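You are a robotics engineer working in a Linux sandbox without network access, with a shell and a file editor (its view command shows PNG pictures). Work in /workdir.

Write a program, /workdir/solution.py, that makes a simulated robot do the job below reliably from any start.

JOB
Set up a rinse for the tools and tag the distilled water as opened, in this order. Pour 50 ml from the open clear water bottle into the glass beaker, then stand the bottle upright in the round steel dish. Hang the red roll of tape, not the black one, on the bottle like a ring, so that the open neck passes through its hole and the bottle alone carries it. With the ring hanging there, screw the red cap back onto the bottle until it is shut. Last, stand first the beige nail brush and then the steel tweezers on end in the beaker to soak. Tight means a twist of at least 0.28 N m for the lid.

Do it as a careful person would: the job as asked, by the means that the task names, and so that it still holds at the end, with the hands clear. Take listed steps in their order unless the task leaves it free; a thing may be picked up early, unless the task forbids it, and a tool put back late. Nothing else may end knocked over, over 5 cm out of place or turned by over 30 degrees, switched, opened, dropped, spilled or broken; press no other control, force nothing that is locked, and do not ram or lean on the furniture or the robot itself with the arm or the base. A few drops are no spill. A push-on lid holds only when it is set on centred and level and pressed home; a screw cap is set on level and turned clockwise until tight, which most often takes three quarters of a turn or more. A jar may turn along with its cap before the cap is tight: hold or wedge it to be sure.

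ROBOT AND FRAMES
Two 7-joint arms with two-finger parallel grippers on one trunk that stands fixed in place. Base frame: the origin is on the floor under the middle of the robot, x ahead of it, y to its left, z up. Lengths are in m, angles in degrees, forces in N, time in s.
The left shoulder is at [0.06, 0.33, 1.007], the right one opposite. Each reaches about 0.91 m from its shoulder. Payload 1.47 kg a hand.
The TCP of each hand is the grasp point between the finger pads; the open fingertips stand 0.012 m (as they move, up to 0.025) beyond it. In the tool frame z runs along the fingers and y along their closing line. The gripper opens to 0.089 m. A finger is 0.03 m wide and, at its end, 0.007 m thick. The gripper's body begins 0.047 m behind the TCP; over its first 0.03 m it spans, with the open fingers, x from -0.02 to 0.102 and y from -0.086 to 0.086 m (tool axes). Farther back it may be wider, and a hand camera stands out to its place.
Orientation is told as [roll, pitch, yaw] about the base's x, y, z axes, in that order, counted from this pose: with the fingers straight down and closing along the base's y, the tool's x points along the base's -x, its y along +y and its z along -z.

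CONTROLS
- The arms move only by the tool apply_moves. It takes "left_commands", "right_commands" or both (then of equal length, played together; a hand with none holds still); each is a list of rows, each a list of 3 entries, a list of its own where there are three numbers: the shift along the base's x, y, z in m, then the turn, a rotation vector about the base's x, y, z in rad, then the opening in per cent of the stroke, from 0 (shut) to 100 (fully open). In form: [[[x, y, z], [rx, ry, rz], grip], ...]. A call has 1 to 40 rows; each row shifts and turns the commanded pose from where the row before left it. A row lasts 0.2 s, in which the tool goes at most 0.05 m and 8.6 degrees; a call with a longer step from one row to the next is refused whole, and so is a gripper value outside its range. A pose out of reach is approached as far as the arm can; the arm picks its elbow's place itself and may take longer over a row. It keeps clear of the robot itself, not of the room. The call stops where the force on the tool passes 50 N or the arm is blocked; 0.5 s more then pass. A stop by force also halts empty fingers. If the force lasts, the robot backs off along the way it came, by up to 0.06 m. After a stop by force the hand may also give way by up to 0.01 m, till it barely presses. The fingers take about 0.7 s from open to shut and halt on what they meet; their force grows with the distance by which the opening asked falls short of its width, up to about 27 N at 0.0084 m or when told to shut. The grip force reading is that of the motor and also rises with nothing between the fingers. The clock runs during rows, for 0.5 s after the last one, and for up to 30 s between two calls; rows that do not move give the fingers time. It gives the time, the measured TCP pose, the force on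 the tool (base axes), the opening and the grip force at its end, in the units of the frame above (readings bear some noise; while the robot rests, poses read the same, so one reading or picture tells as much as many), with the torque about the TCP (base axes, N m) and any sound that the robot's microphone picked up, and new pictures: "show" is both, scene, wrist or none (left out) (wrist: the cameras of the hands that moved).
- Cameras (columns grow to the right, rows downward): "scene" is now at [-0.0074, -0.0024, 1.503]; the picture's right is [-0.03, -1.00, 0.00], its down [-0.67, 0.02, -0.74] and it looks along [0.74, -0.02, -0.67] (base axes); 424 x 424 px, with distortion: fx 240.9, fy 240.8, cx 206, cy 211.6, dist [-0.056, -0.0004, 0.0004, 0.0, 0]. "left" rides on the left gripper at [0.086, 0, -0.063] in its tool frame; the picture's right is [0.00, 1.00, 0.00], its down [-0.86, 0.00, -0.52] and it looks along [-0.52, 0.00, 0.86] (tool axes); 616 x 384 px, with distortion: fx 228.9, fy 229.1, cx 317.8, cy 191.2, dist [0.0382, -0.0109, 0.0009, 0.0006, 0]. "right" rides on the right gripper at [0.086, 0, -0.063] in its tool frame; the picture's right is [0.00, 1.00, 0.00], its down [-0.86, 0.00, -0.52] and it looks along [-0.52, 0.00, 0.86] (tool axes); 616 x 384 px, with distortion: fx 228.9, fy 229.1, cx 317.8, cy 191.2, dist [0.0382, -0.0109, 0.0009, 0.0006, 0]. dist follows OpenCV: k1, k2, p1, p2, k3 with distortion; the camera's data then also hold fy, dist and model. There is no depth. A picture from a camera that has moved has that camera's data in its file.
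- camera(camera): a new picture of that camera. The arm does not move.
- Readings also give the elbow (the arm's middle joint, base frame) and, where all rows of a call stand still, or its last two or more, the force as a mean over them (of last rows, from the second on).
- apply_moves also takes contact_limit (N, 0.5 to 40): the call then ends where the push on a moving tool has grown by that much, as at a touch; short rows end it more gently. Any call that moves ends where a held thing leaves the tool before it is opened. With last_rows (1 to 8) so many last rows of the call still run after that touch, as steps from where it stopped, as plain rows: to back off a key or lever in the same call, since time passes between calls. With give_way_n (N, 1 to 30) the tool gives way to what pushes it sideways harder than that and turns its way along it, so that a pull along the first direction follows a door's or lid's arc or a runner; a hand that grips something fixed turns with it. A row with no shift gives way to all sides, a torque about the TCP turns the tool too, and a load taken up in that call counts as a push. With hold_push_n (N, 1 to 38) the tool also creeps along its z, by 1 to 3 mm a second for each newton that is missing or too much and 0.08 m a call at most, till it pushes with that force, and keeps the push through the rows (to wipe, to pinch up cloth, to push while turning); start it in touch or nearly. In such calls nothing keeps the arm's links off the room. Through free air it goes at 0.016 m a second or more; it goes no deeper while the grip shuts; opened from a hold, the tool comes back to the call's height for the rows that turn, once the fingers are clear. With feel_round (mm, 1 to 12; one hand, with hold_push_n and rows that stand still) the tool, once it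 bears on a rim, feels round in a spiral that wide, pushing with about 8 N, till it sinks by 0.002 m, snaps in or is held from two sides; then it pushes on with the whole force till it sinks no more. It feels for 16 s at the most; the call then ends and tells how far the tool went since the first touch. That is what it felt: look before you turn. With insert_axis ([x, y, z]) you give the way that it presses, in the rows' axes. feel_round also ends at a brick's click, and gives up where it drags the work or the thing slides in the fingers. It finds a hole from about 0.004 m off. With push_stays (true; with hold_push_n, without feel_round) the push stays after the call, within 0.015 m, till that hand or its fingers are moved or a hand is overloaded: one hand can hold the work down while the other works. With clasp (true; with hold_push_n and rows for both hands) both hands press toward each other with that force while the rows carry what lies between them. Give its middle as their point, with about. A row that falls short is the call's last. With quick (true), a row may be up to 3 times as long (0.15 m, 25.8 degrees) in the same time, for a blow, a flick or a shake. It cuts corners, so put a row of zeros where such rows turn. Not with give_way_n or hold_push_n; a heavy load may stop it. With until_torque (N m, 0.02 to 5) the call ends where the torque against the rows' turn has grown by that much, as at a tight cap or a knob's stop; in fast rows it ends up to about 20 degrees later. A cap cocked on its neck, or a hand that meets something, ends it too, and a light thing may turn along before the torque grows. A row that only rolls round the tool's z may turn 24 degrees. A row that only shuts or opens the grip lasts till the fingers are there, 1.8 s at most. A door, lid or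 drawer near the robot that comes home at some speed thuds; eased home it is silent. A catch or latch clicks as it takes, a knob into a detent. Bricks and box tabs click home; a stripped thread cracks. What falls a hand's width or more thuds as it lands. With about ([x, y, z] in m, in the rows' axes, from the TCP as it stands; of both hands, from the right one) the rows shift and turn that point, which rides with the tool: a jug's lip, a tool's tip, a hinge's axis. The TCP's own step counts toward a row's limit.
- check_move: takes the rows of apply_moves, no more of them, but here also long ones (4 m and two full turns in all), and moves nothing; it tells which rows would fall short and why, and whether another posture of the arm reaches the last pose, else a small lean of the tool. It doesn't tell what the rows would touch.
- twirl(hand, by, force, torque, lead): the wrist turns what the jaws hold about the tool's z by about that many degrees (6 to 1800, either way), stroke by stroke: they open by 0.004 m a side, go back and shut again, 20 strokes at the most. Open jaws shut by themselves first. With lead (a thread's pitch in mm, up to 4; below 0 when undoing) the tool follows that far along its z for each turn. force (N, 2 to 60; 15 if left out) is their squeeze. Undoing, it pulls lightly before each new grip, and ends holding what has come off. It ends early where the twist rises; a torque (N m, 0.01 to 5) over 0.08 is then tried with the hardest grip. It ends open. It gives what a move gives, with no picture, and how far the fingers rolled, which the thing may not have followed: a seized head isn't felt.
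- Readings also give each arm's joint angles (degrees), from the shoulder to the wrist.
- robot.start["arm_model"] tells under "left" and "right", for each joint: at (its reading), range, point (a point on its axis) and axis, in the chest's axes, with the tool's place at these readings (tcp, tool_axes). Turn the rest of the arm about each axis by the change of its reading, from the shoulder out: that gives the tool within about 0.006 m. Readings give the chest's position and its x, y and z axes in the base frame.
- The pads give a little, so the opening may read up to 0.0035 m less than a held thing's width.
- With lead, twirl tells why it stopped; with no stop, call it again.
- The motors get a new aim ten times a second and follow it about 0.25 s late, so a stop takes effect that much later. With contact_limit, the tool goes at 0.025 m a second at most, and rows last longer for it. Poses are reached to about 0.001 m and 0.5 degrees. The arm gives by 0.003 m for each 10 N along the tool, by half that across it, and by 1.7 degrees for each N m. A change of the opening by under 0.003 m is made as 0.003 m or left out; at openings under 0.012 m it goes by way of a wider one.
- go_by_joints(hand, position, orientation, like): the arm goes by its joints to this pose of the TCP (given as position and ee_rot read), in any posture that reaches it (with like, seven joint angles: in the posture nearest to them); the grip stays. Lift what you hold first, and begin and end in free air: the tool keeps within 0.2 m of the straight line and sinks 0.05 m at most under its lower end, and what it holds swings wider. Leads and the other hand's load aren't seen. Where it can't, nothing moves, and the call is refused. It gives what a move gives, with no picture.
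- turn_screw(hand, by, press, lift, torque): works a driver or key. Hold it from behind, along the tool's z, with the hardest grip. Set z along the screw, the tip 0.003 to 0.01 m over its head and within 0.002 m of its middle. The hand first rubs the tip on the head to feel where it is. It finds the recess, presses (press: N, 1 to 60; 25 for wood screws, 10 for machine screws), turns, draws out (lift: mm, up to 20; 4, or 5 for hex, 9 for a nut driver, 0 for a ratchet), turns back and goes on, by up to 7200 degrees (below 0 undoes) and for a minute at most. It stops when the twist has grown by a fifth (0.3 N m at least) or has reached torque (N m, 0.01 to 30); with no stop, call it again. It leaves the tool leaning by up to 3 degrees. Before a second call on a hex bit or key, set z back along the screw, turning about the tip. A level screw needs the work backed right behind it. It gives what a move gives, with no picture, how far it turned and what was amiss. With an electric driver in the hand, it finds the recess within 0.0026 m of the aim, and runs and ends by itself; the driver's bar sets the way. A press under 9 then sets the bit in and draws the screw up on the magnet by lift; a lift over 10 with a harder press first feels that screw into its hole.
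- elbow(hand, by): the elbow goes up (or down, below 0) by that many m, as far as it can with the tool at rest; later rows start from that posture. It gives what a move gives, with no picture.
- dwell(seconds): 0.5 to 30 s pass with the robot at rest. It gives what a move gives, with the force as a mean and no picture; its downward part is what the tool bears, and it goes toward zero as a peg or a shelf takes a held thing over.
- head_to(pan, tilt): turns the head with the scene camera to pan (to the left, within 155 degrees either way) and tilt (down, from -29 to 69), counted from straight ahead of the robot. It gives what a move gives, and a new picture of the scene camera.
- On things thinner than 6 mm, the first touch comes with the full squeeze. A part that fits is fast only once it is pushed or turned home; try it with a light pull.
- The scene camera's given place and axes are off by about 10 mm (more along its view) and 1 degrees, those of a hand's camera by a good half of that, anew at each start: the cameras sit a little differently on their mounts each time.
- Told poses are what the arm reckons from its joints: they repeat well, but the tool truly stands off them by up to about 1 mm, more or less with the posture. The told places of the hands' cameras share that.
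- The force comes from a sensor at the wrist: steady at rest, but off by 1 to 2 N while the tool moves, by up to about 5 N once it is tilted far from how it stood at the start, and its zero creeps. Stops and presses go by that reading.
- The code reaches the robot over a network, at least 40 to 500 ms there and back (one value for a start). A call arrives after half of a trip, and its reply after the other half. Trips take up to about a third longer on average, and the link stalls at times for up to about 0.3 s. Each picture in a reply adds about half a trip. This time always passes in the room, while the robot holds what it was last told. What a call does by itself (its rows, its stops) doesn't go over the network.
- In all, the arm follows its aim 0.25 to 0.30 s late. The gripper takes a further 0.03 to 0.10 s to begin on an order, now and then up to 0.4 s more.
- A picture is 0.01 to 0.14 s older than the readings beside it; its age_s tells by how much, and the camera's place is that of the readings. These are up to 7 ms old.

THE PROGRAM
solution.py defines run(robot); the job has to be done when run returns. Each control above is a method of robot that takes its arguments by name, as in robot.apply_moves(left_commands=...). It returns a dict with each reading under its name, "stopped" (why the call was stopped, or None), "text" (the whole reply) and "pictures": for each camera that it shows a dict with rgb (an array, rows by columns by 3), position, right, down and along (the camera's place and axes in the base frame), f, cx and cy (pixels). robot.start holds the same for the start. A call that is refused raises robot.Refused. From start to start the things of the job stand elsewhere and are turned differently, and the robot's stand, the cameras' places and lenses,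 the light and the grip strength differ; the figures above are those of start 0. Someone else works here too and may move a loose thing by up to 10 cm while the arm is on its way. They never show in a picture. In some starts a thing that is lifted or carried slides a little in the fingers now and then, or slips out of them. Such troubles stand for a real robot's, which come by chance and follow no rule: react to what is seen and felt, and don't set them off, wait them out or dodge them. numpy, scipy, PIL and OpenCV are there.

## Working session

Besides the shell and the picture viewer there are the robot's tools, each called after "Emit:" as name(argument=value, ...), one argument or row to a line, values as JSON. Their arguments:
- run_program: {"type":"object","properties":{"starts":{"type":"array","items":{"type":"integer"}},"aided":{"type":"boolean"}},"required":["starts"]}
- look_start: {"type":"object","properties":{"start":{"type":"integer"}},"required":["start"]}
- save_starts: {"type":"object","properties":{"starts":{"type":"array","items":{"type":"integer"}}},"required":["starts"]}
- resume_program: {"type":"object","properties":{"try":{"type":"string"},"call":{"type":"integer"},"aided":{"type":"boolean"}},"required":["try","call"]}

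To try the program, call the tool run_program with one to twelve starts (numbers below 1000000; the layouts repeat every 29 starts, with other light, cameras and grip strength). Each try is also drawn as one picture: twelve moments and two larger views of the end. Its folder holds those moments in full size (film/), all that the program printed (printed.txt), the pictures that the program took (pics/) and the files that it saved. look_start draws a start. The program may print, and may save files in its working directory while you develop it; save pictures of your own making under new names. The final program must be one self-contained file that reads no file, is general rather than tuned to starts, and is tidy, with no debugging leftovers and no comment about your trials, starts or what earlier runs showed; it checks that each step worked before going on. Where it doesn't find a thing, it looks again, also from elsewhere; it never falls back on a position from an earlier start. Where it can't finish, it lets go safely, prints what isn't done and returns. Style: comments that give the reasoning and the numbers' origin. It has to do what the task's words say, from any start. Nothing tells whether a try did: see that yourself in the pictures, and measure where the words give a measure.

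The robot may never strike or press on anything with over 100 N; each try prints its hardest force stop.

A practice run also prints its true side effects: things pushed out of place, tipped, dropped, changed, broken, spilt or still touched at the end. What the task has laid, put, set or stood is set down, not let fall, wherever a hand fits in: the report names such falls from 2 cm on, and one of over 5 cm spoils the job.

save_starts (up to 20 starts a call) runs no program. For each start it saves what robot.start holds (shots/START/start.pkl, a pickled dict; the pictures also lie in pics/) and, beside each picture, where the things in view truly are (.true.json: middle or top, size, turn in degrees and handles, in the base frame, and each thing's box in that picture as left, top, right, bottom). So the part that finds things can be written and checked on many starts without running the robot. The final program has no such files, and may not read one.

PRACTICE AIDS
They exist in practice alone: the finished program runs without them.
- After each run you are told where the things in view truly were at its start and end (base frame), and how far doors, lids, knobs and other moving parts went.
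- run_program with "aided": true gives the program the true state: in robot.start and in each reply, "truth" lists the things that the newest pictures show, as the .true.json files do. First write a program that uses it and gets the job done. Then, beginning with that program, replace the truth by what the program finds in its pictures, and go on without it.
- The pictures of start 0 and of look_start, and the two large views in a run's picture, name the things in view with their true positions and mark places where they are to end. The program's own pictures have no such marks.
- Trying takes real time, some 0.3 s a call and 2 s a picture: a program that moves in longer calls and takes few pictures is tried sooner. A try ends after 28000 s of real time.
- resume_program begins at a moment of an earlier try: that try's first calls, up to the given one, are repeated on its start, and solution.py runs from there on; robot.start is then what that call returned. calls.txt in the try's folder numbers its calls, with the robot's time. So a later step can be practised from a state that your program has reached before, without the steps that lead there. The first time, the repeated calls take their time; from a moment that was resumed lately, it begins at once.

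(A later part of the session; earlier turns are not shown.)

```bash
cd /workdir; cat src/a_base.py; cat src/f_job.py
```

```text
"""Pour 50 ml, stand the bottle in the dish, ring it with tape, cap it, and soak two tools.

The right hand pours, holds the bottle and moves the tools; the left hand brings the tape and
the cap. Everything is found with the two hand cameras, which are first calibrated against the
bench and the fingers. Lengths are in m, forces in N, and a pose is a 4 x 4 matrix.
"""
import copy
import warnings
from dataclasses import dataclass
from functools import cached_property

import cv2
import numpy as np
from scipy.sparse import coo_matrix
from scipy.sparse.csgraph import connected_components
from scipy.spatial.transform import Rotation

# Sizes of the bench and of the things on it, as measured. Heights count from a thing's foot.
BENCH = 0.75
BOTTLE_R, BOTTLE_H, SHOULDER_H, NECK_H = 0.038, 0.243, 0.16, 0.218
MOUTH_R = 0.014
COLLAR_R, COLLAR_LOW, COLLAR_TOP = 0.0162, 0.218, 0.222    # the red band under the thread
LABEL_R, LABEL_TOP = 0.0377, 0.14                           # its top stripe is teal
BEAKER_R, BEAKER_H, BEAKER_WALL, BEAKER_FLOOR = 0.0355, 0.095, 0.002, 0.004
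DISH_R, DISH_H, DISH_FLOOR, DISH_FLOOR_R = 0.0755, 0.042, 0.014, 0.047
TAPE_R, TAPE_CORE_R, TAPE_HOLE_R, TAPE_H = 0.031, 0.0203, 0.0175, 0.019
CAP_R, CAP_H = 0.0175, 0.022
BRUSH = np.array([0.095, 0.036, 0.034])
TWEEZERS = np.array([0.120, 0.011, 0.009])

X, Y, UP = np.eye(3)
HANDS = ('left', 'right')
STROKE = 0.089
FINGERS_DOWN = np.diag([-1.0, 1.0, -1.0])                   # where roll, pitch and yaw are zero


class Trouble(Exception):
    """A step did not work; the message says how."""


class NoWay(Trouble):
    """No move was found that keeps clear of everything, so nothing has been touched."""


class Refusal(Trouble):
    """The robot refused a call, so nothing has moved."""


# ------------------------------------------------------------------------------------ geometry

def unit(v):
    v = np.asarray(v, float)
    return v / np.linalg.norm(v, axis=-1, keepdims=True)


def heading(degrees):
    return np.array([np.cos(np.radians(degrees)), np.sin(np.radians(degrees)), 0.0])


def bearing(v):
    return np.degrees(np.arctan2(v[1], v[0]))


def pose(position=(0, 0, 0), axes=np.eye(3)):
    result = np.eye(4)
    result[:3, :3], result[:3, 3] = axes, position
    return result


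def turn(axis, degrees):
    return Rotation.from_rotvec(np.radians(degrees) * np.asarray(axis, float)).as_matrix()


def nudge(six):
    """The pose made of a shift and a rotation vector."""
    return pose(six[:3], Rotation.from_rotvec(six[3:6]).as_matrix())


def axes_from(z, x):
    """Axes with this z, and with their x as near to the given one as can be."""
    z = unit(z)
    x = unit(x - z * (x @ z))
    return np.column_stack([x, np.cross(z, x), z])


def from_angles(angles):
    return Rotation.from_euler('xyz', angles, degrees=True).as_matrix() @ FINGERS_DOWN


def to_angles(axes):
    with warnings.catch_warnings():
        warnings.simplefilter('ignore')      # a level tool is in gimbal lock, which does no harm
        return Rotation.from_matrix(axes @ FINGERS_DOWN).as_euler('xyz', degrees=True)


def shifted(frame, shift):
    return pose(frame[:3, 3] + shift, frame[:3, :3])


def backed(tool, distance, up=0.0):
    return shifted(tool, up * UP - distance * tool[:3, 2])


def at_height(frame, z):
    return shifted(frame, (z - frame[2, 3]) * UP)


def apply(frame, points):
    return points @ frame[:3, :3].T + frame[:3, 3]


def inverse(frame):
    return np.linalg.inv(frame)


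def difference(a, b):
    """The shift and the rotation vector, in base axes, that lead from pose a to pose b."""
    return b[:3, 3] - a[:3, 3], Rotation.from_matrix(b[:3, :3] @ a[:3, :3].T).as_rotvec()


def apart(a, b):
    """The level distance between two poses."""
    return np.linalg.norm(a[:2, 3] - b[:2, 3])


def lean(frame):
    """The angle in degrees between a frame's z and the vertical."""
    return np.degrees(np.arccos(np.clip(frame[2, 2], -1, 1)))


def circle(radius, z=0.0, count=36):
    a = np.linspace(0, 2 * np.pi, count, endpoint=False)
    return np.c_[radius * np.cos(a), radius * np.sin(a), np.full(count, z)]


def tip_reach(width):
    """How far the fingertips stand beyond the TCP; they swing on an arc (felt on the bench)."""
    return np.interp(width, [0.008, 0.0326, 0.062, STROKE], [0.025, 0.0244, 0.0205, 0.012])


# ------------------------------------------------------------------------------------- pouring

AMOUNT = 50.0                # ml
EMPTY_BOTTLE = 0.5           # N; with it, the model below has 2.25 N begin to run at 92 degrees


def first_drop(weight):
    """The tilt at which a bottle of this weight begins to run: where its water reaches the lip."""
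    heights, step = np.linspace(0.003, BOTTLE_H, 120, retstep=True)
    radii = np.interp(heights, [SHOULDER_H, NECK_H], [BOTTLE_R - 0.001, MOUTH_R - 0.003])
    tilts = np.arange(110, 30, -0.5)
    level = radii[-1] - (BOTTLE_H - heights) / np.tan(np.radians(tilts))[:, None]
    level = np.clip(level / radii, -1, 1)
    kept = (radii ** 2 * (np.arccos(level) - level * np.sqrt(1 - level ** 2))).sum(1) * step * 1e6
    return np.interp((weight - EMPTY_BOTTLE) / ML, kept, tilts)


def likelihood(error, spread):
    """Near to a normal density, but with tails that a stray reading cannot empty."""
    return (1 + (error / spread) ** 2 / 6) ** -3.5


class Stream:
    """How much has run out: many guesses at how the bottle runs, weighed against the scale.

    As weighed on this bottle, each degree beyond the first drop lets out 27 ml in the end, and
    what is still to come falls off with a time constant of 3.6 s.
    """

    def __init__(self, onset, time):
        chance = np.random.default_rng(0)
        off, (a, b, c) = chance.uniform(-3, 3, 40000), chance.normal(size=(3, 40000))
        self.onset, self.weights = onset + off, likelihood(off, 0.5)
        self.per_degree, self.fade = 27 * np.exp(0.15 * a), 3.6 * np.exp(0.2 * b)
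        self.zero = 1.2 * c      # ml; the error in the weight of the full bottle
        self.out, self.tilt, self.time = np.zeros(len(off)), 0.0, time
        self.force_zeros = []    # what each reading since the last move makes of the force's zero

    def after(self, seconds):
        to_come = np.maximum(self.per_degree * (self.tilt - self.onset) - self.out, 0)
        return self.out + to_come * (1 - np.exp(-seconds / self.fade))

    def amount(self, seconds_ahead=0.0):
        return np.average(self.after(seconds_ahead), weights=self.weights)

    def tilt_for(self, amount):
        """The tilt that lets out less than this in the end, in five cases out of six."""
        tilts = self.onset + amount / self.per_degree
        order = np.argsort(tilts)
        return np.interp(self.weights.sum() / 6, np.cumsum(self.weights[order]), tilts[order])

    def tilted(self, tilt, time):
        self.out, self.time = self.after(time - self.time), time
        self.tilt, self.force_zeros = tilt, []

    def weighed(self, by_torque, by_force, time):
        """Take in the two readings of the loss, in ml."""
        self.out, self.time = self.after(time - self.time), time
        self.weights *= likelihood(by_torque - self.out - self.zero, 4)
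        if self.force_zeros:
            self.weights *= likelihood(by_force - self.out - np.mean(self.force_zeros[-6:], 0), 2)
        self.force_zeros.append(by_force - self.out)
        self.weights /= self.weights.sum()


# ------------------------------------------------------------------------------------- the job

GRASP_H, HOLD_H = 0.14, 0.11     # on the bottle: high enough to see its collar; clear of the cap
RING_H = 0.202                   # the tape's underside, once it rests on the bottle's shoulder
CAP_SET_H, CAP_SHUT_H = 0.227, 0.224    # the cap's rim: set on the thread, and screwed down


def side_grasps(height, best):
    return [(abs(azimuth - best) / 100, pose(height * UP, axes_from(heading(azimuth), UP)))
            for azimuth in range(-30, 91, 10)]


def top_grasps(kind, clearance):
    height = tip_reach(GRIPS[kind].width) + clearance
    return [(0, pose(height * UP, from_angles([0, 0, yaw]))) for yaw in range(0, 360, 15)]


def end_grasp(kind, length, end, tilt, camera, depth, clearance):
    """A grasp on one end of a lying tool, tilted so that the hand stays out of the beaker.

    The fingertips reach `depth` along the tool. With camera = 1 the camera faces its free end.
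    """
    inward, (cos, sin, _) = -end * X, heading(tilt)
    axes = axes_from(cos * inward - sin * UP, camera * (sin * inward + cos * UP))
    corners = np.array([[x, 0, tip_reach(GRIPS[kind].width)] for x in (-0.015, 0.015)]) @ axes.T
    return pose((depth - length / 2 - (corners @ inward).max()) * inward
                + (clearance - corners[:, 2].min()) * UP, axes)


class Job(Cell):
    """The steps. Each can be begun again after a Trouble, and then does what is still missing."""

    def __init__(self, robot):
        super().__init__(robot)
        self.poured = 0.0
        self.water = None        # the bottle's weight
        self.brush = None        # how it stands, in the beaker's axes
        self.gap = None          # from the beaker's axis to the room beside the brush

    def dish_poses(self, azimuth):
        """With the bottle over the dish, where its foot clears the beaker too, and down in it."""
        hand, dish = self.right, self.where(DISH)
        down = pose(dish[:3, 3] + DISH_FLOOR * UP, hand.upright(2, azimuth))
        return hand.carrying(at_height(down, BENCH + BEAKER_H + 0.02)), hand.carrying(down)

    def take_bottle(self):
        hand = self.right
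        if hand.holds is BOTTLE:
            return
        bottle, dish = self.where(BOTTLE), self.where(DISH)

        def then(tool):
            # The posture cannot be changed later, so it has to allow the pour and the dish too.
            lifted = shifted(tool, 0.13 * UP)
            over = pose([*dish[:2, 3], lifted[2, 3]],
                        axes_from(heading(bearing(dish[:3, 3] - hand.arm.points[0]) + 5), UP))
            return [Leg(p, 0.07, near=(BOTTLE,))
                    for p in (lifted, lifted @ pose(axes=turn(UP, 105)), lifted, over)]

        self.reach_for(hand, BOTTLE, side_grasps(GRASP_H, bearing(bottle[:3, 3] - hand.arm.points[0])),
                       then)
        tare = hand.weight(4)
        self.lift(hand, BOTTLE)
        self.water = hand.weight(4) - tare

    def spout(self, azimuth, tilt, aside=False):
        """The tool's pose that holds the bottle at this tilt, with its lip over the beaker.

        The heights keep the bottle's side 2 cm from the rim. Aside, the camera sees all of the
        rim, and the hand is higher than the beaker.
        """
        hand, along, right = self.right, heading(azimuth), heading(azimuth - 90)
        roll = turn(along, tilt)
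        height = np.interp(tilt, [0, 45, 70, 80, 90], [0.27, 0.19, 0.06, 0.035, 0.022])
        lip = self.where(BEAKER)[:3, 3] + (BEAKER_H + height) * UP - 0.005 * right
        if aside:
            lip += 0.03 * right - 0.08 * along + np.interp(tilt, [45, 70], [0, 0.065]) * UP
        return hand.carrying(pose(lip - roll @ (BOTTLE_H * UP + MOUTH_R * right),
                                  roll @ hand.upright(2, azimuth)))

    def pour(self):
        hand = self.right
        if self.poured >= AMOUNT - 3:
            return
        self.take_bottle()
        self.where(BEAKER)
        self.park(self.left)
        onset = first_drop(self.water - self.poured * ML)
        rest = onset - 3 - 0.15 * abs(onset - 92)       # the model is surest near 92 degrees
        steep = min(70, rest - 10)

        def lead_in(azimuth):
            return [self.spout(azimuth, tilt, True) for tilt in (0, steep * 0.65, steep)]

        options = [Option([hand.leg(tool) for tool in lead_in(azimuth)]
                          + [hand.leg(self.spout(azimuth, tilt), (BEAKER,)) for tilt in (steep, onset + 6)],
                          abs(azimuth - 15) / 100, azimuth) for azimuth in range(-30, 81, 10)]
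        azimuth = self.go(hand, options, 'to the beaker').note
        hand.way_out = lead_in(azimuth)[::-1]
        hand.move(*lead_in(azimuth)[1:], step=0.03, degrees=6)
        self.confirm(BEAKER, hand.look())
        hand.way_out.insert(0, self.spout(azimuth, steep))
        hand.move(*(self.spout(azimuth, tilt) for tilt in (steep, (steep + rest) / 2, rest)),
                  step=0.02, degrees=3)
        self.confirm(BEAKER, hand.look(), 0.01)
        hand.move(self.spout(azimuth, rest))
        self.let_run(azimuth, rest, onset)
        print(f'poured {self.poured:.0f} ml')
        hand.back_out()

    def let_run(self, azimuth, rest, onset):
        """Tilt on in small steps, and back to `rest` as the amount is reached; then weigh again."""
        hand, before = self.right, self.poured
        full = hand.weight(12)
        self.confirm(BEAKER, hand.look(), 0.006)
        stream = Stream(onset, self.readings['t'])

        def tilt_to(tilt):
            hand.move(self.spout(azimuth, tilt), degrees=3)
            stream.tilted(lean(hand.thing), self.readings['t'] - 0.3)    # a call ends with a rest

        def weigh():
            stream.weighed(*(full - hand.weigh()) / ML, self.readings['t'])
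            self.poured = before + stream.amount()

        deadline = self.readings['t'] + 120
        while self.poured < AMOUNT - 3:
            # Aiming up to 35 ml ahead, and 7 ml beyond in the end, gives a stream of 10 and at last
            # 2 ml a second. It runs on for 0.9 s after the order to stop; a reading takes 1 s.
            while before + stream.amount(0.9 + 0.5) < AMOUNT:
                if self.readings['t'] > deadline:
                    raise Trouble('no more water comes out of the bottle')
                tilt = stream.tilt_for(min(AMOUNT - before + 7, stream.amount() + 35))
                if tilt > stream.tilt + 0.15 and (len(stream.force_zeros) >= 4 or stream.tilt < rest + 1):
                    tilt_to(tilt)
                weigh()
            tilt_to(rest)
            for _ in range(8):
                weigh()

    def stand_bottle(self):
        if BOTTLE not in self.delivered:
            self.set_in_dish()

        def seen(view):
            views = [self.clear_view(v) for v in (view, self.left.look())]
            place = track(BOTTLE, views, self.places[BOTTLE])
            if place is not None:
                self.places[BOTTLE] = place
            return place is not None and apart(place, self.places[DISH]) < 0.015

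        self.verify(BOTTLE, self.right, shifted(self.places[BOTTLE], SHOULDER_H * UP), seen,
                    'the bottle is not standing in the middle of the dish')

    def set_in_dish(self):
        """The bottle hides the dish from its own hand, so the other hand's camera guides it."""
        hand = self.right
        self.take_bottle()
        self.where(DISH)
        self.park(self.left)
        options = [Option([hand.leg(over), hand.leg(down, (DISH,)),
                           Leg(backed(down, 0.13), STROKE, near=(DISH,))], abs(azimuth - 42) / 100, azimuth)
                   for azimuth in range(0, 91, 10) for over, down in [self.dish_poses(azimuth)]]
        azimuth = self.go(hand, options, 'to the dish').note
        self.confirm(DISH, self.watch(self.left, self.places[DISH][:3, 3] + DISH_H * UP))
        hand.look()
        over, down = self.dish_poses(azimuth)
        hand.way_out = [over]
        hand.move(shifted(down, (DISH_H - DISH_FLOOR + 0.012) * UP), step=0.025)
        self.confirm(DISH, self.left.look())
        hand.look()
        short = hand.touch(shifted(self.dish_poses(azimuth)[1], -0.012 * UP), step=0.004)
        if not 0.002 < short < 0.022:
            raise Trouble('the bottle did not meet the floor of the dish')
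        self.places[BOTTLE] = pose([*hand.thing[:2, 3], BENCH + DISH_FLOOR])
        self.deliver(hand, STROKE, backed(hand.tool, 0.13))

    def deliver(self, hand, opening, *way_out):
        self.delivered.add(hand.holds)
        hand.way_out = list(way_out)
        hand.release(opening)
        hand.back_out()

    def on_neck(self, azimuth, height, back=0.0):
        """The left tool's pose with its load on the bottle's axis; `back` is away from the camera."""
        hand, bottle = self.left, self.places[BOTTLE]
        return hand.carrying(pose(bottle[:3, 3] + height * UP - back * heading(azimuth),
                                  hand.upright(0, azimuth)))

    def bring_to_neck(self, lowest, roll=0):
        """Bring the left hand's load over the neck, with the camera looking straight down on it."""
        hand, options = self.left, []
        for azimuth in range(0, 360, 15):
            over = self.on_neck(azimuth, BOTTLE_H + 0.025)
            legs = [hand.leg(self.on_neck(azimuth, BOTTLE_H + 0.04, 0.05))]
            legs += [hand.leg(over @ pose(axes=turn(UP, a)), (BOTTLE,)) for a in (-roll, roll, 0)]
            options.append(Option(legs + [hand.leg(self.on_neck(azimuth, lowest), (BOTTLE,))], 0, azimuth))
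        return self.go(hand, options, 'to the neck').note

    def lower_on_neck(self, azimuth, seat):
        """Lower the load over the neck until it rests. Returns how far above its seat that is."""
        hand = self.left
        hand.move(self.on_neck(azimuth, BOTTLE_H + 0.009), step=0.02)
        hand.way_out = [shifted(hand.tool, 0.03 * UP)]
        hand.look()
        hand.move(self.on_neck(azimuth, BOTTLE_H + 0.004))
        return hand.touch(self.on_neck(azimuth, seat - 0.008)) - 0.008

    def hang_tape(self):
        hand = self.left
        if TAPE not in self.delivered:
            self.where(BOTTLE)
            self.take(hand, TAPE, top_grasps(TAPE, 0.005))
            azimuth = self.bring_to_neck(RING_H)
            self.confirm(BOTTLE, hand.look())
            if abs(self.lower_on_neck(azimuth, RING_H)) > 0.007:
                raise Trouble('the tape did not come down on the shoulder of the bottle')
            self.deliver(hand, STROKE, self.on_neck(azimuth, BOTTLE_H + 0.025),
                         self.on_neck(azimuth, BOTTLE_H + 0.04, 0.05))
        self.verify(TAPE, hand, shifted(self.places[BOTTLE], RING_H * UP), self.see_ring,
                    'the tape is not hanging on the bottle')

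    def see_ring(self, view):
        """Whether the tape hangs on the bottle. It centres itself, so it marks the neck too."""
        before = self.places[BOTTLE]
        ring = track(TAPE, [self.clear_view(view)], shifted(before, RING_H * UP))
        if ring is not None:
            self.places[BOTTLE] = shifted(ring, -RING_H * UP)
            if apart(ring, before) > 0.015:
                raise Trouble('the bottle has moved')
        return ring is not None

    def screw_cap(self):
        hand, helper = self.left, self.right
        if CAP in self.delivered:
            return
        self.take(hand, CAP, top_grasps(CAP, 0.009))
        azimuth = self.bring_to_neck(CAP_SET_H, roll=60)
        if not self.see_ring(hand.look()):
            raise Trouble('the ring is no longer to be seen on the bottle')
        self.hold_bottle()
        self.see_ring(hand.look())                # the fingers draw the bottle to their middle
        if self.lower_on_neck(azimuth, CAP_SET_H) > 0.008:
            hand.play(rows_through([hand.tool] * 3, 0), hold_push_n=5, feel_round=4)
        if abs(hand.thing[2, 3] - self.places[BOTTLE][2, 3] - CAP_SET_H) > 0.007:
            raise Trouble('the cap did not come down on the thread')
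        self.tighten()
        self.deliver(hand, GRIPS[CAP].opening, *hand.way_out)
        helper.release(STROKE)
        helper.back_out()

    def tighten(self):
        """Turn the cap until it resists with 0.4 N m, safely above the 0.28 that count as tight.

        A cap that is cocked on its thread resists too, but early and aslant; it is taken off again.
        """
        hand, turned = self.left, dict(hand='left', force=25)
        reply = hand.command('twirl', by=900, torque=0.4, lead=3, **turned)
        place, support = fit(CAP, [hand.view(self.call('camera', camera='left'))],
                             shifted(self.places[BOTTLE], CAP_SHUT_H * UP),
                             np.array([0.002, 0.002, 0.004, 0.05, 0.05, 0]))
        askew = support > 0.5 and (lean(place) > 7 or place[2, 3] > self.places[BOTTLE][2, 3] + CAP_SET_H + 0.004)
        if askew or 'torque' not in (reply['stopped'] or '') or abs(reply['fingers rolled']) < 120:
            hand.command('twirl', by=-540, torque=0.6, lead=-3, **turned)
            raise Trouble('the cap did not screw down level and tight')

    def hold_bottle(self):
        hand = self.right
        options = [Option([Leg(backed(tool, 0.13, 0.03), STROKE),
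                           Leg(tool, STROKE, near=(BOTTLE,))], cost, grasp)
                   for cost, grasp in side_grasps(HOLD_H, 42) for tool in [self.places[BOTTLE] @ grasp]]
        grasp = self.go(hand, options, 'to the bottle').note
        hand.way_out = [backed(self.places[BOTTLE] @ grasp, 0.11), hand.tool]
        self.see_ring(self.left.look())
        hand.move(backed(self.places[BOTTLE] @ grasp, 0.07), step=0.03)
        if hand.touch(self.places[BOTTLE] @ grasp, force=3, step=0.005) > 0.004:
            raise Trouble('the fingers met something on their way to the bottle')
        hand.seize(BOTTLE)

    def on_end(self, size, azimuth, offset, height):
        """The right tool's pose with its load upended, the free end this far over the beaker's floor."""
        hand = self.right
        free = -np.sign(inverse(hand.grasp)[0, 3])
        axes = axes_from(heading(azimuth), -free * UP)
        end = self.places[BEAKER][:3, 3] + offset + (BEAKER_FLOOR + height) * UP
        return hand.carrying(pose(end - axes @ [free * size[0] / 2, 0, size[2] / 2], axes))

    def soak(self, kind, size, grasps, offset, opening):
        """Stand a tool in the beaker, `offset(azimuth)` from its axis. Returns the tool's pose."""
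        hand, over = self.right, BEAKER_H + 0.015
        try:
            self.take(hand, kind, grasps)
        except NoWay:                             # its ends are hemmed in: lay it elsewhere first
            self.take(hand, kind, [(0, shifted(end_grasp(kind, 0, 1, tilt, camera, 0.015, 0.001), x * X))
                                   for tilt in (70, 90, 110) for camera in (1, -1) for x in (-0.03, 0, 0.02)])
            self.put_down(hand)
            self.take(hand, kind, grasps)
        self.where(BEAKER)
        self.park(self.left)
        options = []
        for azimuth in range(0, 360, 20):
            above, inside = (self.on_end(size, azimuth, offset(azimuth), h) for h in (over, 0.01))
            # A camera below the fingers sees all of the rim from a little way back and up; one
            # above them has to look past them.
            shifts = ([0.06 * heading(azimuth) + 0.05 * UP] if above[2, 0] < 0 else
                      [0.09 * heading(azimuth) + side * 0.12 * above[:3, 1] for side in (1, -1)])
            options += [Option([hand.leg(shifted(above, shift)), hand.leg(above),
                                hand.leg(inside, (BEAKER,))], 0, azimuth) for shift in shifts]
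        azimuth = self.go(hand, options, 'to the beaker').note
        self.confirm(BEAKER, hand.look())
        hand.move(self.on_end(size, azimuth, offset(azimuth), over), step=0.025)
        hand.way_out = [hand.tool]
        hand.look()
        # The brush is hardly longer than the beaker is deep, so a finger meets the rim while its
        # end is still 1 to 2 cm over the floor. The tweezers reach the floor.
        height = hand.touch(self.on_end(size, azimuth, offset(azimuth), -0.008), step=0.004) - 0.008
        if not -0.007 < height < 0.024:
            raise Trouble(f'the {kind.name} did not come down to the floor of the beaker')
        standing = shifted(hand.thing, -height * UP)
        hand.move(shifted(hand.tool, 0.001 * UP))
        self.deliver(hand, opening, backed(hand.tool, 0.04, 0.01), backed(hand.tool, 0.06, 0.06))
        return standing

    def over_beaker(self):
        return self.watch(self.right, self.where(BEAKER)[:3, 3] + BEAKER_H * UP, (0.2, 0.26), 10)

    def soak_brush(self):
        if NAIL_BRUSH not in self.delivered:
            grasps = [(cost, end_grasp(NAIL_BRUSH, BRUSH[0], end, tilt, camera, depth, 0.003))
                      for end in (1, -1) for cost, tilt, camera, depth in
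                      ((0, 50, 1, 0.027), (0.2, 42, 1, 0.027), (0.2, 60, 1, 0.026), (0.7, 72, -1, 0.024),
                       (0.9, 82, -1, 0.022), (1.1, 92, -1, 0.021))]
            # Its bristles go near the wall, which leaves room behind its flat back.
            standing = self.soak(NAIL_BRUSH, BRUSH, grasps, lambda azimuth: -0.005 * heading(azimuth), 0.042)
            self.brush = inverse(self.places[BEAKER]) @ standing
        self.over_beaker()
        self.verify(NAIL_BRUSH, self.right, shifted(self.places[BEAKER], BEAKER_H * UP), self.see_brush,
                    'the nail brush is not standing in the beaker')

    def see_brush(self, view):
        """Whether the brush stands in the beaker. Also finds the widest room beside it."""
        beaker = self.confirm(BEAKER, view)
        place, support = fit(NAIL_BRUSH, [view], beaker @ self.brush,
                             np.array([0.001, 0.006, 0.006, 0.2, 0.08, 0.08]), slack=0.012)
        if support > 0.4:
            spots = circle(0.022)
            lines = apply(inverse(place) @ beaker, spots[:, None] + np.outer([0.005, BEAKER_H], UP))
            outside = np.maximum(abs(lines - BRUSH[2] / 2 * UP) - BRUSH / 2, 0)
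            self.gap = spots[np.argmax(np.linalg.norm(outside, axis=2).min(1))]
        return support > 0.4

    def soak_tweezers(self):
        if STEEL_TWEEZERS not in self.delivered:
            # They lie only 9 mm high, so the fingertips go right down to the bench.
            grasps = [(cost, end_grasp(STEEL_TWEEZERS, TWEEZERS[0], -1, tilt, camera, 0.021, 0.0005))
                      for cost, tilt, camera in ((0, 90, -1), (0.4, 80, -1), (0.6, 100, -1), (1, 70, -1),
                                                 (1.5, 60, 1))]
            self.soak(STEEL_TWEEZERS, TWEEZERS, grasps, lambda azimuth: self.gap, 0.022)
        # They were felt on the beaker's floor, but hardly show there; on the bench they would.
        view = self.over_beaker()
        beaker = self.confirm(BEAKER, view)
        fallen = find(STEEL_TWEEZERS, [view], beaker[:2, 3] + [[-0.16], [0.16]])
        if fallen is not None and apart(fallen, beaker) > 0.06:
            self.delivered.discard(STEEL_TWEEZERS)
            self.places[STEEL_TWEEZERS] = fallen
            raise Trouble('the tweezers have fallen beside the beaker')

    def clear_hands(self):
        for hand in self.hands:
            self.park(hand)

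    def recover(self, regrasp):
        """Bring both hands back into free air. The left goes first, as it works above the right."""
        for hand in self.hands:
            if not hand.holds and hand.opening == 0:
                hand.release(min(hand.width + 0.02, STROKE))
            hand.back_out()
        for hand in self.hands:
            if hand.holds and regrasp:
                self.put_down(hand)


def persist(job, name, step):
    """Try a step up to seven times. After every third failure, what is held is taken anew."""
    for failures in range(7):
        try:
            if failures:
                job.recover(regrasp=failures % 3 == 0)
            step()
            return True
        except Trouble as trouble:
            print(f'{name}: {trouble}')
    return False


def run(robot):
    job = Job(robot)
    steps = [('look the bench over', job.survey),
             ('pour 50 ml into the beaker', job.pour),
             ('stand the bottle in the dish', job.stand_bottle),
             ('hang the red tape on the bottle', job.hang_tape),
             ('screw the cap on', job.screw_cap),
             ('stand the nail brush in the beaker', job.soak_brush),
             ('stand the tweezers in the beaker', job.soak_tweezers)]
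    while steps and persist(job, *steps[0]):
        steps.pop(0)
    persist(job, 'let go', lambda: job.recover(regrasp=True))
    persist(job, 'take the hands away', job.clear_hands)
    print('not done: ' + '; '.join(name for name, _ in steps) if steps else 'done')
```

```bash
cd /workdir; cat src/e_hand.py
```

```text
# ----------------------------------------------------------------------------------- the hands

LEVER = 0.155                # from the wrist's sensor to the TCP
ML = 0.00981                 # what a millilitre of water weighs


def rows_through(poses, opening, step=0.04, degrees=7.5):
    """Rows for straight moves through the poses. Each move begins and ends at half speed."""
    rows = []
    for a, b in zip(poses, poses[1:]):
        shift, spin = difference(a, b)
        count = int(np.ceil(max(np.linalg.norm(shift) / step,
                                np.degrees(np.linalg.norm(spin)) / degrees, 1e-6)))
        shares = np.r_[0.5, np.ones(count - 1), 0.5] / count if count > 1 else [1.0]
        rows += [[(share * shift).tolist(), (share * spin).tolist(), opening / STROKE * 100]
                 for share in shares]
    return rows


class Hand:
    """One arm with its gripper and its camera, and what it holds."""

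    def __init__(self, cell, name):
        self.cell, self.name = cell, name
        self.arm, self.eye = Arm(cell.readings, name), Eye()
        self.opening = STROKE    # as last asked for
        self.holds = None        # the kind of thing that it carries
        self.grasp = None        # that thing's pose in tool axes
        self.way_out = []        # the poses that lead back from close work into free air

    def read(self, key):
        return np.array(self.cell.readings[f'{self.name}_{key}'])

    @property
    def tool(self):
        return pose(self.read('position'), from_angles(self.read('ee_rot')))

    @property
    def width(self):
        return float(self.read('gripper_width'))

    @property
    def posture(self):
        return np.radians(self.read('joint angles'))

    @property
    def thing(self):
        return self.tool @ self.grasp

    @property
    def load(self):
        return placed(self.grasp, np.array(self.holds.spheres)) if self.holds else NO_SPHERES

    @property
    def spheres(self):
        """All of the arm, without its load."""
        return np.vstack([placed(self.tool, np.vstack([PALM, finger_spheres(self.width)])),
                          self.arm.links(self.posture)])

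    def carrying(self, place):
        """The tool's pose that puts the held thing in this place."""
        return place @ inverse(self.grasp)

    def leg(self, tool, near=()):
        return Leg(tool, self.width if self.holds else self.opening, self.load, near)

    def upright(self, axis, azimuth):
        """Axes for the held thing: upright, and turned to give a tool axis this bearing."""
        return turn(UP, azimuth - bearing(inverse(self.grasp)[:3, axis]))

    def command(self, control, **arguments):
        """Call a control that moves the arm, and see that the load is still there afterwards."""
        reply = self.cell.call(control, **arguments)
        if self.holds and self.width < GRIPS[self.holds].width * 0.4:
            kind = self.holds
            self.cell.lose(kind, self.thing)
            self.holds = None
            raise Trouble(f'the {kind.name} slipped out of the fingers')
        return reply

    def play(self, rows, **options):
        """Play rows, 40 to a call. Returns why they were stopped, or None."""
        for first in range(0, len(rows), 40):
            reply = self.command('apply_moves', **{f'{self.name}_commands': rows[first:first + 40]},
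                                 **options)
            if reply['stopped']:
                return reply['stopped']
        return None

    def move(self, *poses, opening=None, **pace):
        """Move in straight lines through free air."""
        if opening is not None:
            self.opening = opening
        poses = poses or [self.tool]
        stopped = self.play(rows_through([self.tool, *poses], self.opening, **pace))
        shift, spin = difference(self.tool, poses[-1])
        if stopped or np.linalg.norm(shift) > 0.008 or np.linalg.norm(spin) > 0.06:
            raise Trouble(f'the {self.name} hand did not get there: {stopped or "out of reach"}')

    def touch(self, target, force=2, step=0.002):
        """Move toward a pose until something pushes back. Returns how far short that was."""
        way = unit(difference(self.tool, target)[0])
        self.play(rows_through([self.tool, target], self.opening, step), contact_limit=force)
        return difference(self.tool, target)[0] @ way

    def can_reach(self, poses):
        rows = rows_through([self.tool, *poses], self.opening, step=9, degrees=360)
        try:
            reply = self.cell.call('check_move', **{f'{self.name}_commands': rows})
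        except Refusal:
            return False
        return f'{self.name} hand would fall short' not in reply

    def seize(self, kind):
        """Shut the fingers, and make sure by their width that they have the thing."""
        self.move(opening=0)
        if abs(self.width - GRIPS[kind].width) > GRIPS[kind].tolerance:
            found = self.width
            self.move(opening=GRIPS[kind].opening)
            raise Trouble(f'the fingers shut to {found * 1000:.0f} mm, not on the {kind.name}')

    def release(self, opening):
        self.holds = None
        self.move(opening=opening)

    def back_out(self):
        poses, self.way_out = self.way_out, []
        if poses:
            self.move(*poses, step=0.025, degrees=5)

    def view(self, reply):
        return View(reply['pictures'][self.name], self.eye, self.tool, self.width)

    def look(self):
        """Take a picture, and see in it how the load now lies in the fingers."""
        view = self.view(self.cell.call('camera', camera=self.name))
        if self.holds and self.holds.outlines:
            # Between two flat pads a thing can only slide, and turn about their closing line. A
            # slide is likelier and can look much like a turn, so a turn has to fit clearly better.
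            slid, turned = (fit(self.holds, [view], self.thing, np.array([0.005, 0.001, 0.005, 0, pitch, 0]),
                                self.tool @ pose(0.012 * UP), slack=0.008) for pitch in (0, 0.1))
            place, support = turned if turned[1] > slid[1] + 0.2 else slid
            if support > 0.4:
                self.grasp = inverse(self.tool) @ place
        return view

    def weigh(self):
        """Two readings of the load in N, for a level tool: by the torque and by the force.

        The torque about the wrist's sensor scatters by 0.04 N, but keeps its zero. The mean force
        scatters by only 0.012 N, but its zero jumps by some 0.15 N whenever the arm moves.
        """
        self.command('dwell', seconds=0.5)
        along = self.tool[:3, 2]
        torque = self.read('torque') + np.cross(LEVER * along, self.read('ft_force'))
        return np.array([torque @ np.cross(UP, along) / LEVER, -self.read('mean force')[2]])

    def weight(self, readings):
        return np.mean([self.weigh()[0] for _ in range(readings)])


@dataclass
class Grip:
    """How a kind of thing is taken."""
    opening: float           # of the fingers on their way to it
    width: float             # what they read once shut on it: its size less the pads' give
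    tolerance: float
    stages: tuple            # where the hand stops to look: (back along the tool, up)


GRIPS = {BOTTLE: Grip(STROKE, 0.0704, 0.005, ((0.11, 0.13), (0.09, 0.04), (0.06, 0))),
         TAPE: Grip(STROKE, 0.061, 0.004, ((0.13, 0), (0.035, 0))),
         CAP: Grip(0.06, 0.0346, 0.003, ((0.13, 0), (0.035, 0))),
         NAIL_BRUSH: Grip(0.06, 0.036, 0.003, ((0.09, 0.06), (0.04, 0.01))),
         STEEL_TWEEZERS: Grip(0.03, 0.0045, 0.003, ((0.07, 0.05), (0.02, 0.01)))}


# ------------------------------------------------------------------- the robot at its workbench

# Four views for each hand (TCP; roll, pitch, yaw). They overlap, and they differ in all three
# angles, which the calibration needs; the fingertips stay 6 cm over the bottle.
SURVEY = {'left': [([0.54, 0.42, 1.07], [0, 0, 50]), ([0.56, 0.34, 1.10], [-18, 25, 30]),
                   ([0.58, 0.20, 1.08], [22, 0, 15]), ([0.52, 0.14, 1.10], [0, 0, 0])],
          'right': [([0.52, -0.08, 1.10], [0, 0, 5]), ([0.58, -0.16, 1.08], [-22, 0, -10]),
                    ([0.55, -0.34, 1.07], [0, 0, -45]), ([0.56, -0.30, 1.10], [18, 25, -25])]}


class Cell:
    """Both hands, and where the things were last seen."""

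    def __init__(self, robot):
        self.robot, self.readings = robot, dict(robot.start)
        self.hands = self.left, self.right = [Hand(self, name) for name in HANDS]
        self.places = {}         # of the things that stand on their own
        self.lost = {}           # where a missing thing was last
        self.delivered = set()   # the things that have been let go of where they belong
        self.area, self.overview = REACH, []

    def call(self, control, **arguments):
        try:
            reply = getattr(self.robot, control)(**arguments)
        except self.robot.Refused as refusal:
            raise Refusal(f'{control} was refused: {refusal}') from refusal
        self.readings.update(reply)
        return reply

    def other(self, hand):
        return self.right if hand is self.left else self.left

    def lose(self, kind, place):
        self.places.pop(kind, None)
        self.lost[kind] = place[:3, 3]

    # Moving

    def planner(self, hand):
        columns = {kind: np.array([[*apply(place, x * X)[:2], radius, place[2, 3] + height]
                                   for x, radius, height in kind.columns])
                   for kind, place in self.places.items()}
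        other = self.other(hand)
        return Planner(hand.arm, np.vstack([other.spheres, placed(other.tool, other.load)]),
                       columns, self.area[0, 0])

    def go(self, hand, options, purpose):
        """Move to the first pose of the best option that can be carried through; return it."""
        hand.back_out()
        planner = self.planner(hand)
        rated = planner.shortlist(options)
        for _ in range(3):
            ways = planner.by_rows(hand.tool, hand.posture, rated)
            # An open bottle is never swung, and nothing else is while the rows do well enough.
            if hand.holds is not BOTTLE and all(way.cost > rated[0][0] + 1.3 for way in ways):
                ways += planner.by_joints(hand.posture, rated)
            for way in sorted(ways, key=lambda way: way.cost)[:12]:
                entry = way.option.legs[0]
                if way.posture is not None:
                    if self.swing(hand, planner, way.posture):
                        break
                elif hand.can_reach(way.via + [leg.tool for leg in way.option.legs]):
                    pace = dict(step=0.03, degrees=6) if hand.holds else {}
                    hand.move(*way.via, entry.tool, opening=0 if hand.holds else entry.width, **pace)
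                    return way.option
            else:
                break
        raise NoWay(f'the {hand.name} hand has no free way {purpose}')

    def swing(self, hand, planner, posture):
        """Change the arm's posture, up in free air. Returns whether the arm has moved."""
        leg = hand.leg(planner.gate(hand.tool))
        poses, gap = planner.path(hand.tool, [leg])
        cost, (start,) = planner.follow([poses], hand.posture[None])
        rises = np.isfinite(cost[0]) and gap > min(0.002, planner.hand_gap(poses[:1], leg)[0] - 0.001)
        route = planner.joint_route(start if rises else hand.posture, posture, leg)
        if route is None:
            return False
        if rises and len(poses) > 2:
            hand.move(leg.tool)
        for q in route:
            tool = hand.arm.forward(q[None])[0][0]
            try:
                reply = hand.command('go_by_joints', hand=hand.name, position=tool[:3, 3].tolist(),
                                     orientation=to_angles(tool[:3, :3]).tolist(),
                                     like=np.degrees(q).tolist())
            except Refusal:
                break
            if reply['stopped']:
                raise Trouble(f'the {hand.name} arm was stopped: {reply["stopped"]}')
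        return True

    def park(self, hand):
        """Take a hand up and out to its own side, where it is in nobody's way."""
        side = 1 if hand is self.left else -1
        if hand.tool[1, 3] * side > 0.4 and hand.tool[2, 3] > 1.05 and not hand.way_out:
            return
        options = [Option([hand.leg(pose([x, side * y, z], axes))])
                   for x, y, z in ((0.46, 0.48, 1.12), (0.56, 0.44, 1.1))
                   for axes in [turn(UP, side * a) @ hand.tool[:3, :3] for a in (-30, 0, 30, 60)]
                   + [from_angles([0, 0, side * a]) for a in (0, 50)]]
        self.go(hand, options, 'to its side')

    # Seeing

    def survey(self):
        """Look the bench over, calibrate the cameras on it, and find what can be found."""
        views = [hand.view(self.readings) for hand in self.hands]
        for stop in range(4):
            rows = [rows_through([hand.tool, pose(position, from_angles(angles))], STROKE)
                    for hand in self.hands for position, angles in [SURVEY[hand.name][stop]]]
            length = max(map(len, rows)) + 2                   # two still rows, for sharp pictures
            left, right = (r + [[[0, 0, 0], [0, 0, 0], 100]] * (length - len(r)) for r in rows)
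            reply = self.call('apply_moves', left_commands=left, right_commands=right, show='wrist')
            views += [hand.view(reply) for hand in self.hands]
        if calibrate(views) < 200:
            raise Trouble('the pictures share too few points to calibrate the cameras')
        learn_wood(views)
        self.overview = views[2:]
        self.area = bench_area(self.overview)
        for kind in KINDS:
            place = find(kind, [self.clear_view(view, kind) for view in self.overview], self.area)
            if place is not None:
                self.places[kind] = place

    def clear_view(self, view, kind=None):
        """The view without the loads, the other arm and, for red things, the red-necked bottle."""
        bodies = [placed(hand.tool, hand.load) for hand in self.hands if hand.holds]
        if view not in self.overview:
            bodies += [sphere[None] for hand in self.hands if hand.eye is not view.eye
                       for sphere in hand.spheres]
        if kind in (TAPE, CAP) and BOTTLE in self.places:
            bodies.append(placed(self.places[BOTTLE], np.array([[0, 0, 0.215, 0.036]])))
        return view.without(bodies)

    def watch(self, hand, point, distances=(0.28, 0.36, 0.45, 0.55), steep=1.0):
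        """Bring a hand's camera to face a point, and look. `steep` favours views from above."""
        options = []
        for yaw in range(0, 360, 30):
            for pitch in (-14, 5, 25):                   # the camera then looks 45 to 84 degrees down
                axes = from_angles([0, pitch, yaw])
                along = axes @ [-0.52, 0, 0.86]
                options += [Option([Leg(pose(point - distance * along - axes @ [0.086, 0, -0.063], axes),
                                        STROKE)], 4 * distance + steep * (1 + along[2]))
                            for distance in distances]
        self.go(hand, options, 'to look')
        return hand.look()

    def where(self, kind):
        """A thing's place. If it is not known, look for it from one place after another."""
        if kind in self.places:
            return self.places[kind]
        (front, right), (_, left) = self.area
        spots = [np.array([front + 0.15, y, BENCH]) for y in np.linspace(right + 0.12, left - 0.12, 6)]
        if kind in self.lost:
            last = np.r_[self.lost[kind][:2], BENCH]
            spots = [last] + sorted(spots, key=lambda spot: np.linalg.norm(spot - last))
        views = []
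        for spot in spots:
            free = [hand for hand in self.hands if not hand.holds]
            hand = min(free, key=lambda hand: np.linalg.norm(hand.arm.points[0] - spot))
            try:
                self.park(self.other(hand))
                # Until the bottle is found, the hand has to stay above wherever it may be.
                high = BOTTLE not in self.places and self.right.holds is not BOTTLE
                view = self.watch(hand, spot, (0.5, 0.6) if high else (0.34, 0.42, 0.5, 0.6))
            except Trouble:
                continue
            views.append(self.clear_view(view, kind))
            place = find(kind, views[-2:], self.area)
            if place is not None:
                self.places[kind] = place
                return place
        raise Trouble(f'the {kind.name} is nowhere to be seen')

    def confirm(self, kind, view, tolerance=0.015):
        """Bring a thing's place up to date; if it is far off, the plan that led here is void."""
        before = self.places[kind]
        place = track(kind, [self.clear_view(view, kind)], before)
        if place is None:
            self.lose(kind, before)
            raise Trouble(f'the {kind.name} is not where it was')
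        if kind is NAIL_BRUSH and place[:3, 0] @ before[:3, 0] < 0:        # its ends look alike
            place = place @ pose(axes=turn(UP, 180))
        self.places[kind] = place
        if apart(place, before) > tolerance or (kind.long and place[:3, 0] @ before[:3, 0] < 0.98):
            raise Trouble(f'the {kind.name} has moved')
        return place

    def glance(self, view):
        """Notice if a tall thing near the hand has been moved, before the hand can hit it."""
        for kind in (BOTTLE, BEAKER, DISH):
            if kind in self.places and apart(self.places[kind], view.tool) < 0.35:
                before = self.places[kind]
                place = track(kind, [self.clear_view(view)], before)
                if place is not None and apart(place, before) > 0.015:
                    self.places[kind] = place
                    raise Trouble(f'the {kind.name} has moved')

    def verify(self, kind, hand, place, seen, failure):
        """Look at a thing that has been let go of: from where the hand is, then from above."""
        for distances in (None, (0.2, 0.26), (0.32, 0.4)):
            if seen(self.watch(hand, place[:3, 3], distances, 10) if distances else hand.look()):
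                return
        self.delivered.discard(kind)
        self.lose(kind, place)
        raise Trouble(failure)

    # Taking things

    def reach_for(self, hand, kind, grasps, then=lambda tool: []):
        """Put the open fingers round a thing, looking on the way.

        `grasps` are (cost, the tool's pose in the thing's axes); `then` gives legs that have to be
        possible afterwards.
        """
        place, grip = self.where(kind), GRIPS[kind]
        self.park(self.other(hand))
        corner = place[:2, 3] - 0.1
        wood = bench_map(self.overview, bare, BENCH, np.array([corner, corner + 0.2]))[0]
        options = []
        for cost, grasp in grasps:
            tool = place @ grasp
            tips = placed(tool, finger_spheres(grip.opening))
            tips = tips[tips[:, 2] < BENCH + CLUTTER]
            if len(tips):                         # the fingertips should come down on bare wood
                cost += 0.5 * (1 - sample(wood, (tips[:, :2] - corner) / CELL).mean())
            legs = [Leg(backed(tool, *stage), grip.opening, near=(kind,))
                    for stage in (*grip.stages, (0, 0))]
            legs[0].near = ()
            options.append(Option(legs + then(tool), cost, grasp))
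        grasp = self.go(hand, options, f'to the {kind.name}').note
        hand.way_out = [hand.tool]
        for stage in (*grip.stages[1:], None):
            view = hand.look()
            tool = self.confirm(kind, view) @ grasp
            self.glance(view)
            if stage:
                hand.move(backed(tool, *stage), step=0.03)
        if hand.touch(tool, force=4, step=0.005) > 0.004:
            raise Trouble(f'the fingers met something on their way to the {kind.name}')

    def lift(self, hand, kind):
        """Take the thing that lies between the fingers, and raise it."""
        hand.seize(kind)
        hand.holds, hand.grasp = kind, inverse(hand.tool) @ self.places.pop(kind)
        hand.way_out = [shifted(hand.tool, 0.12 * UP)]
        hand.back_out()
        hand.look()

    def take(self, hand, kind, grasps):
        if hand.holds is not kind:
            self.reach_for(hand, kind, grasps)
            self.lift(hand, kind)

    def free_spots(self, hand):
        """The best places for a hand's load: bare wood, away from the other things, and near."""
        wood = cv2.blur(bench_map(self.overview, bare, BENCH, self.area)[0], (5, 5)) > 0.5
        room = cv2.distanceTransform(np.pad(wood, 1).astype(np.uint8), cv2.DIST_L2, 5) * CELL
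        spots = []
        for row, column in 15 * np.argwhere(room[::15, ::15] > 0.6 * hand.holds.radius):
            spot = pose([*(self.area[0] + CELL * np.array([column, row])), BENCH])
            gap = min((apart(spot, place) - kind.radius for kind, place in self.places.items()), default=1)
            cramped = max(hand.holds.radius + 0.02 - room[row, column], 0)
            spots.append((50 * cramped + 10 * max(0.2 - gap, 0) + 2 * apart(spot, hand.tool), spot))
        return sorted(spots, key=lambda spot: spot[0])[:12]

    def put_down(self, hand):
        """Set the load down on the bench; a long thing so that its closed end faces the arm."""
        kind, grip, options = hand.holds, GRIPS[hand.holds], []
        for cost, spot in self.free_spots(hand):
            outward = bearing(spot[:3, 3] - hand.arm.points[0])
            for yaw in ((-25, 0, 25, 180) if kind.long else range(0, 360, 30)):
                tool = hand.carrying(spot @ pose(axes=turn(UP, outward + yaw)))
                legs = [hand.leg(shifted(tool, 0.1 * UP)), hand.leg(tool, (kind,)),
                        Leg(backed(tool, *grip.stages[0]), grip.opening, near=(kind,))]
                options.append(Option(legs, cost + 2 * (kind is STEEL_TWEEZERS and yaw == 180), tool))
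        tool = self.go(hand, options, f'to put the {kind.name} down').note
        hand.way_out = [hand.tool]
        hand.move(shifted(tool, 0.04 * UP), step=0.025)
        if hand.touch(shifted(tool, -0.008 * UP), step=0.004) > 0.022:
            raise Trouble(f'the {kind.name} met something on its way down')
        self.places[kind] = at_height(hand.thing, BENCH)
        hand.way_out = [backed(hand.tool, *grip.stages[0])]
        hand.release(grip.opening)
        hand.back_out()
```

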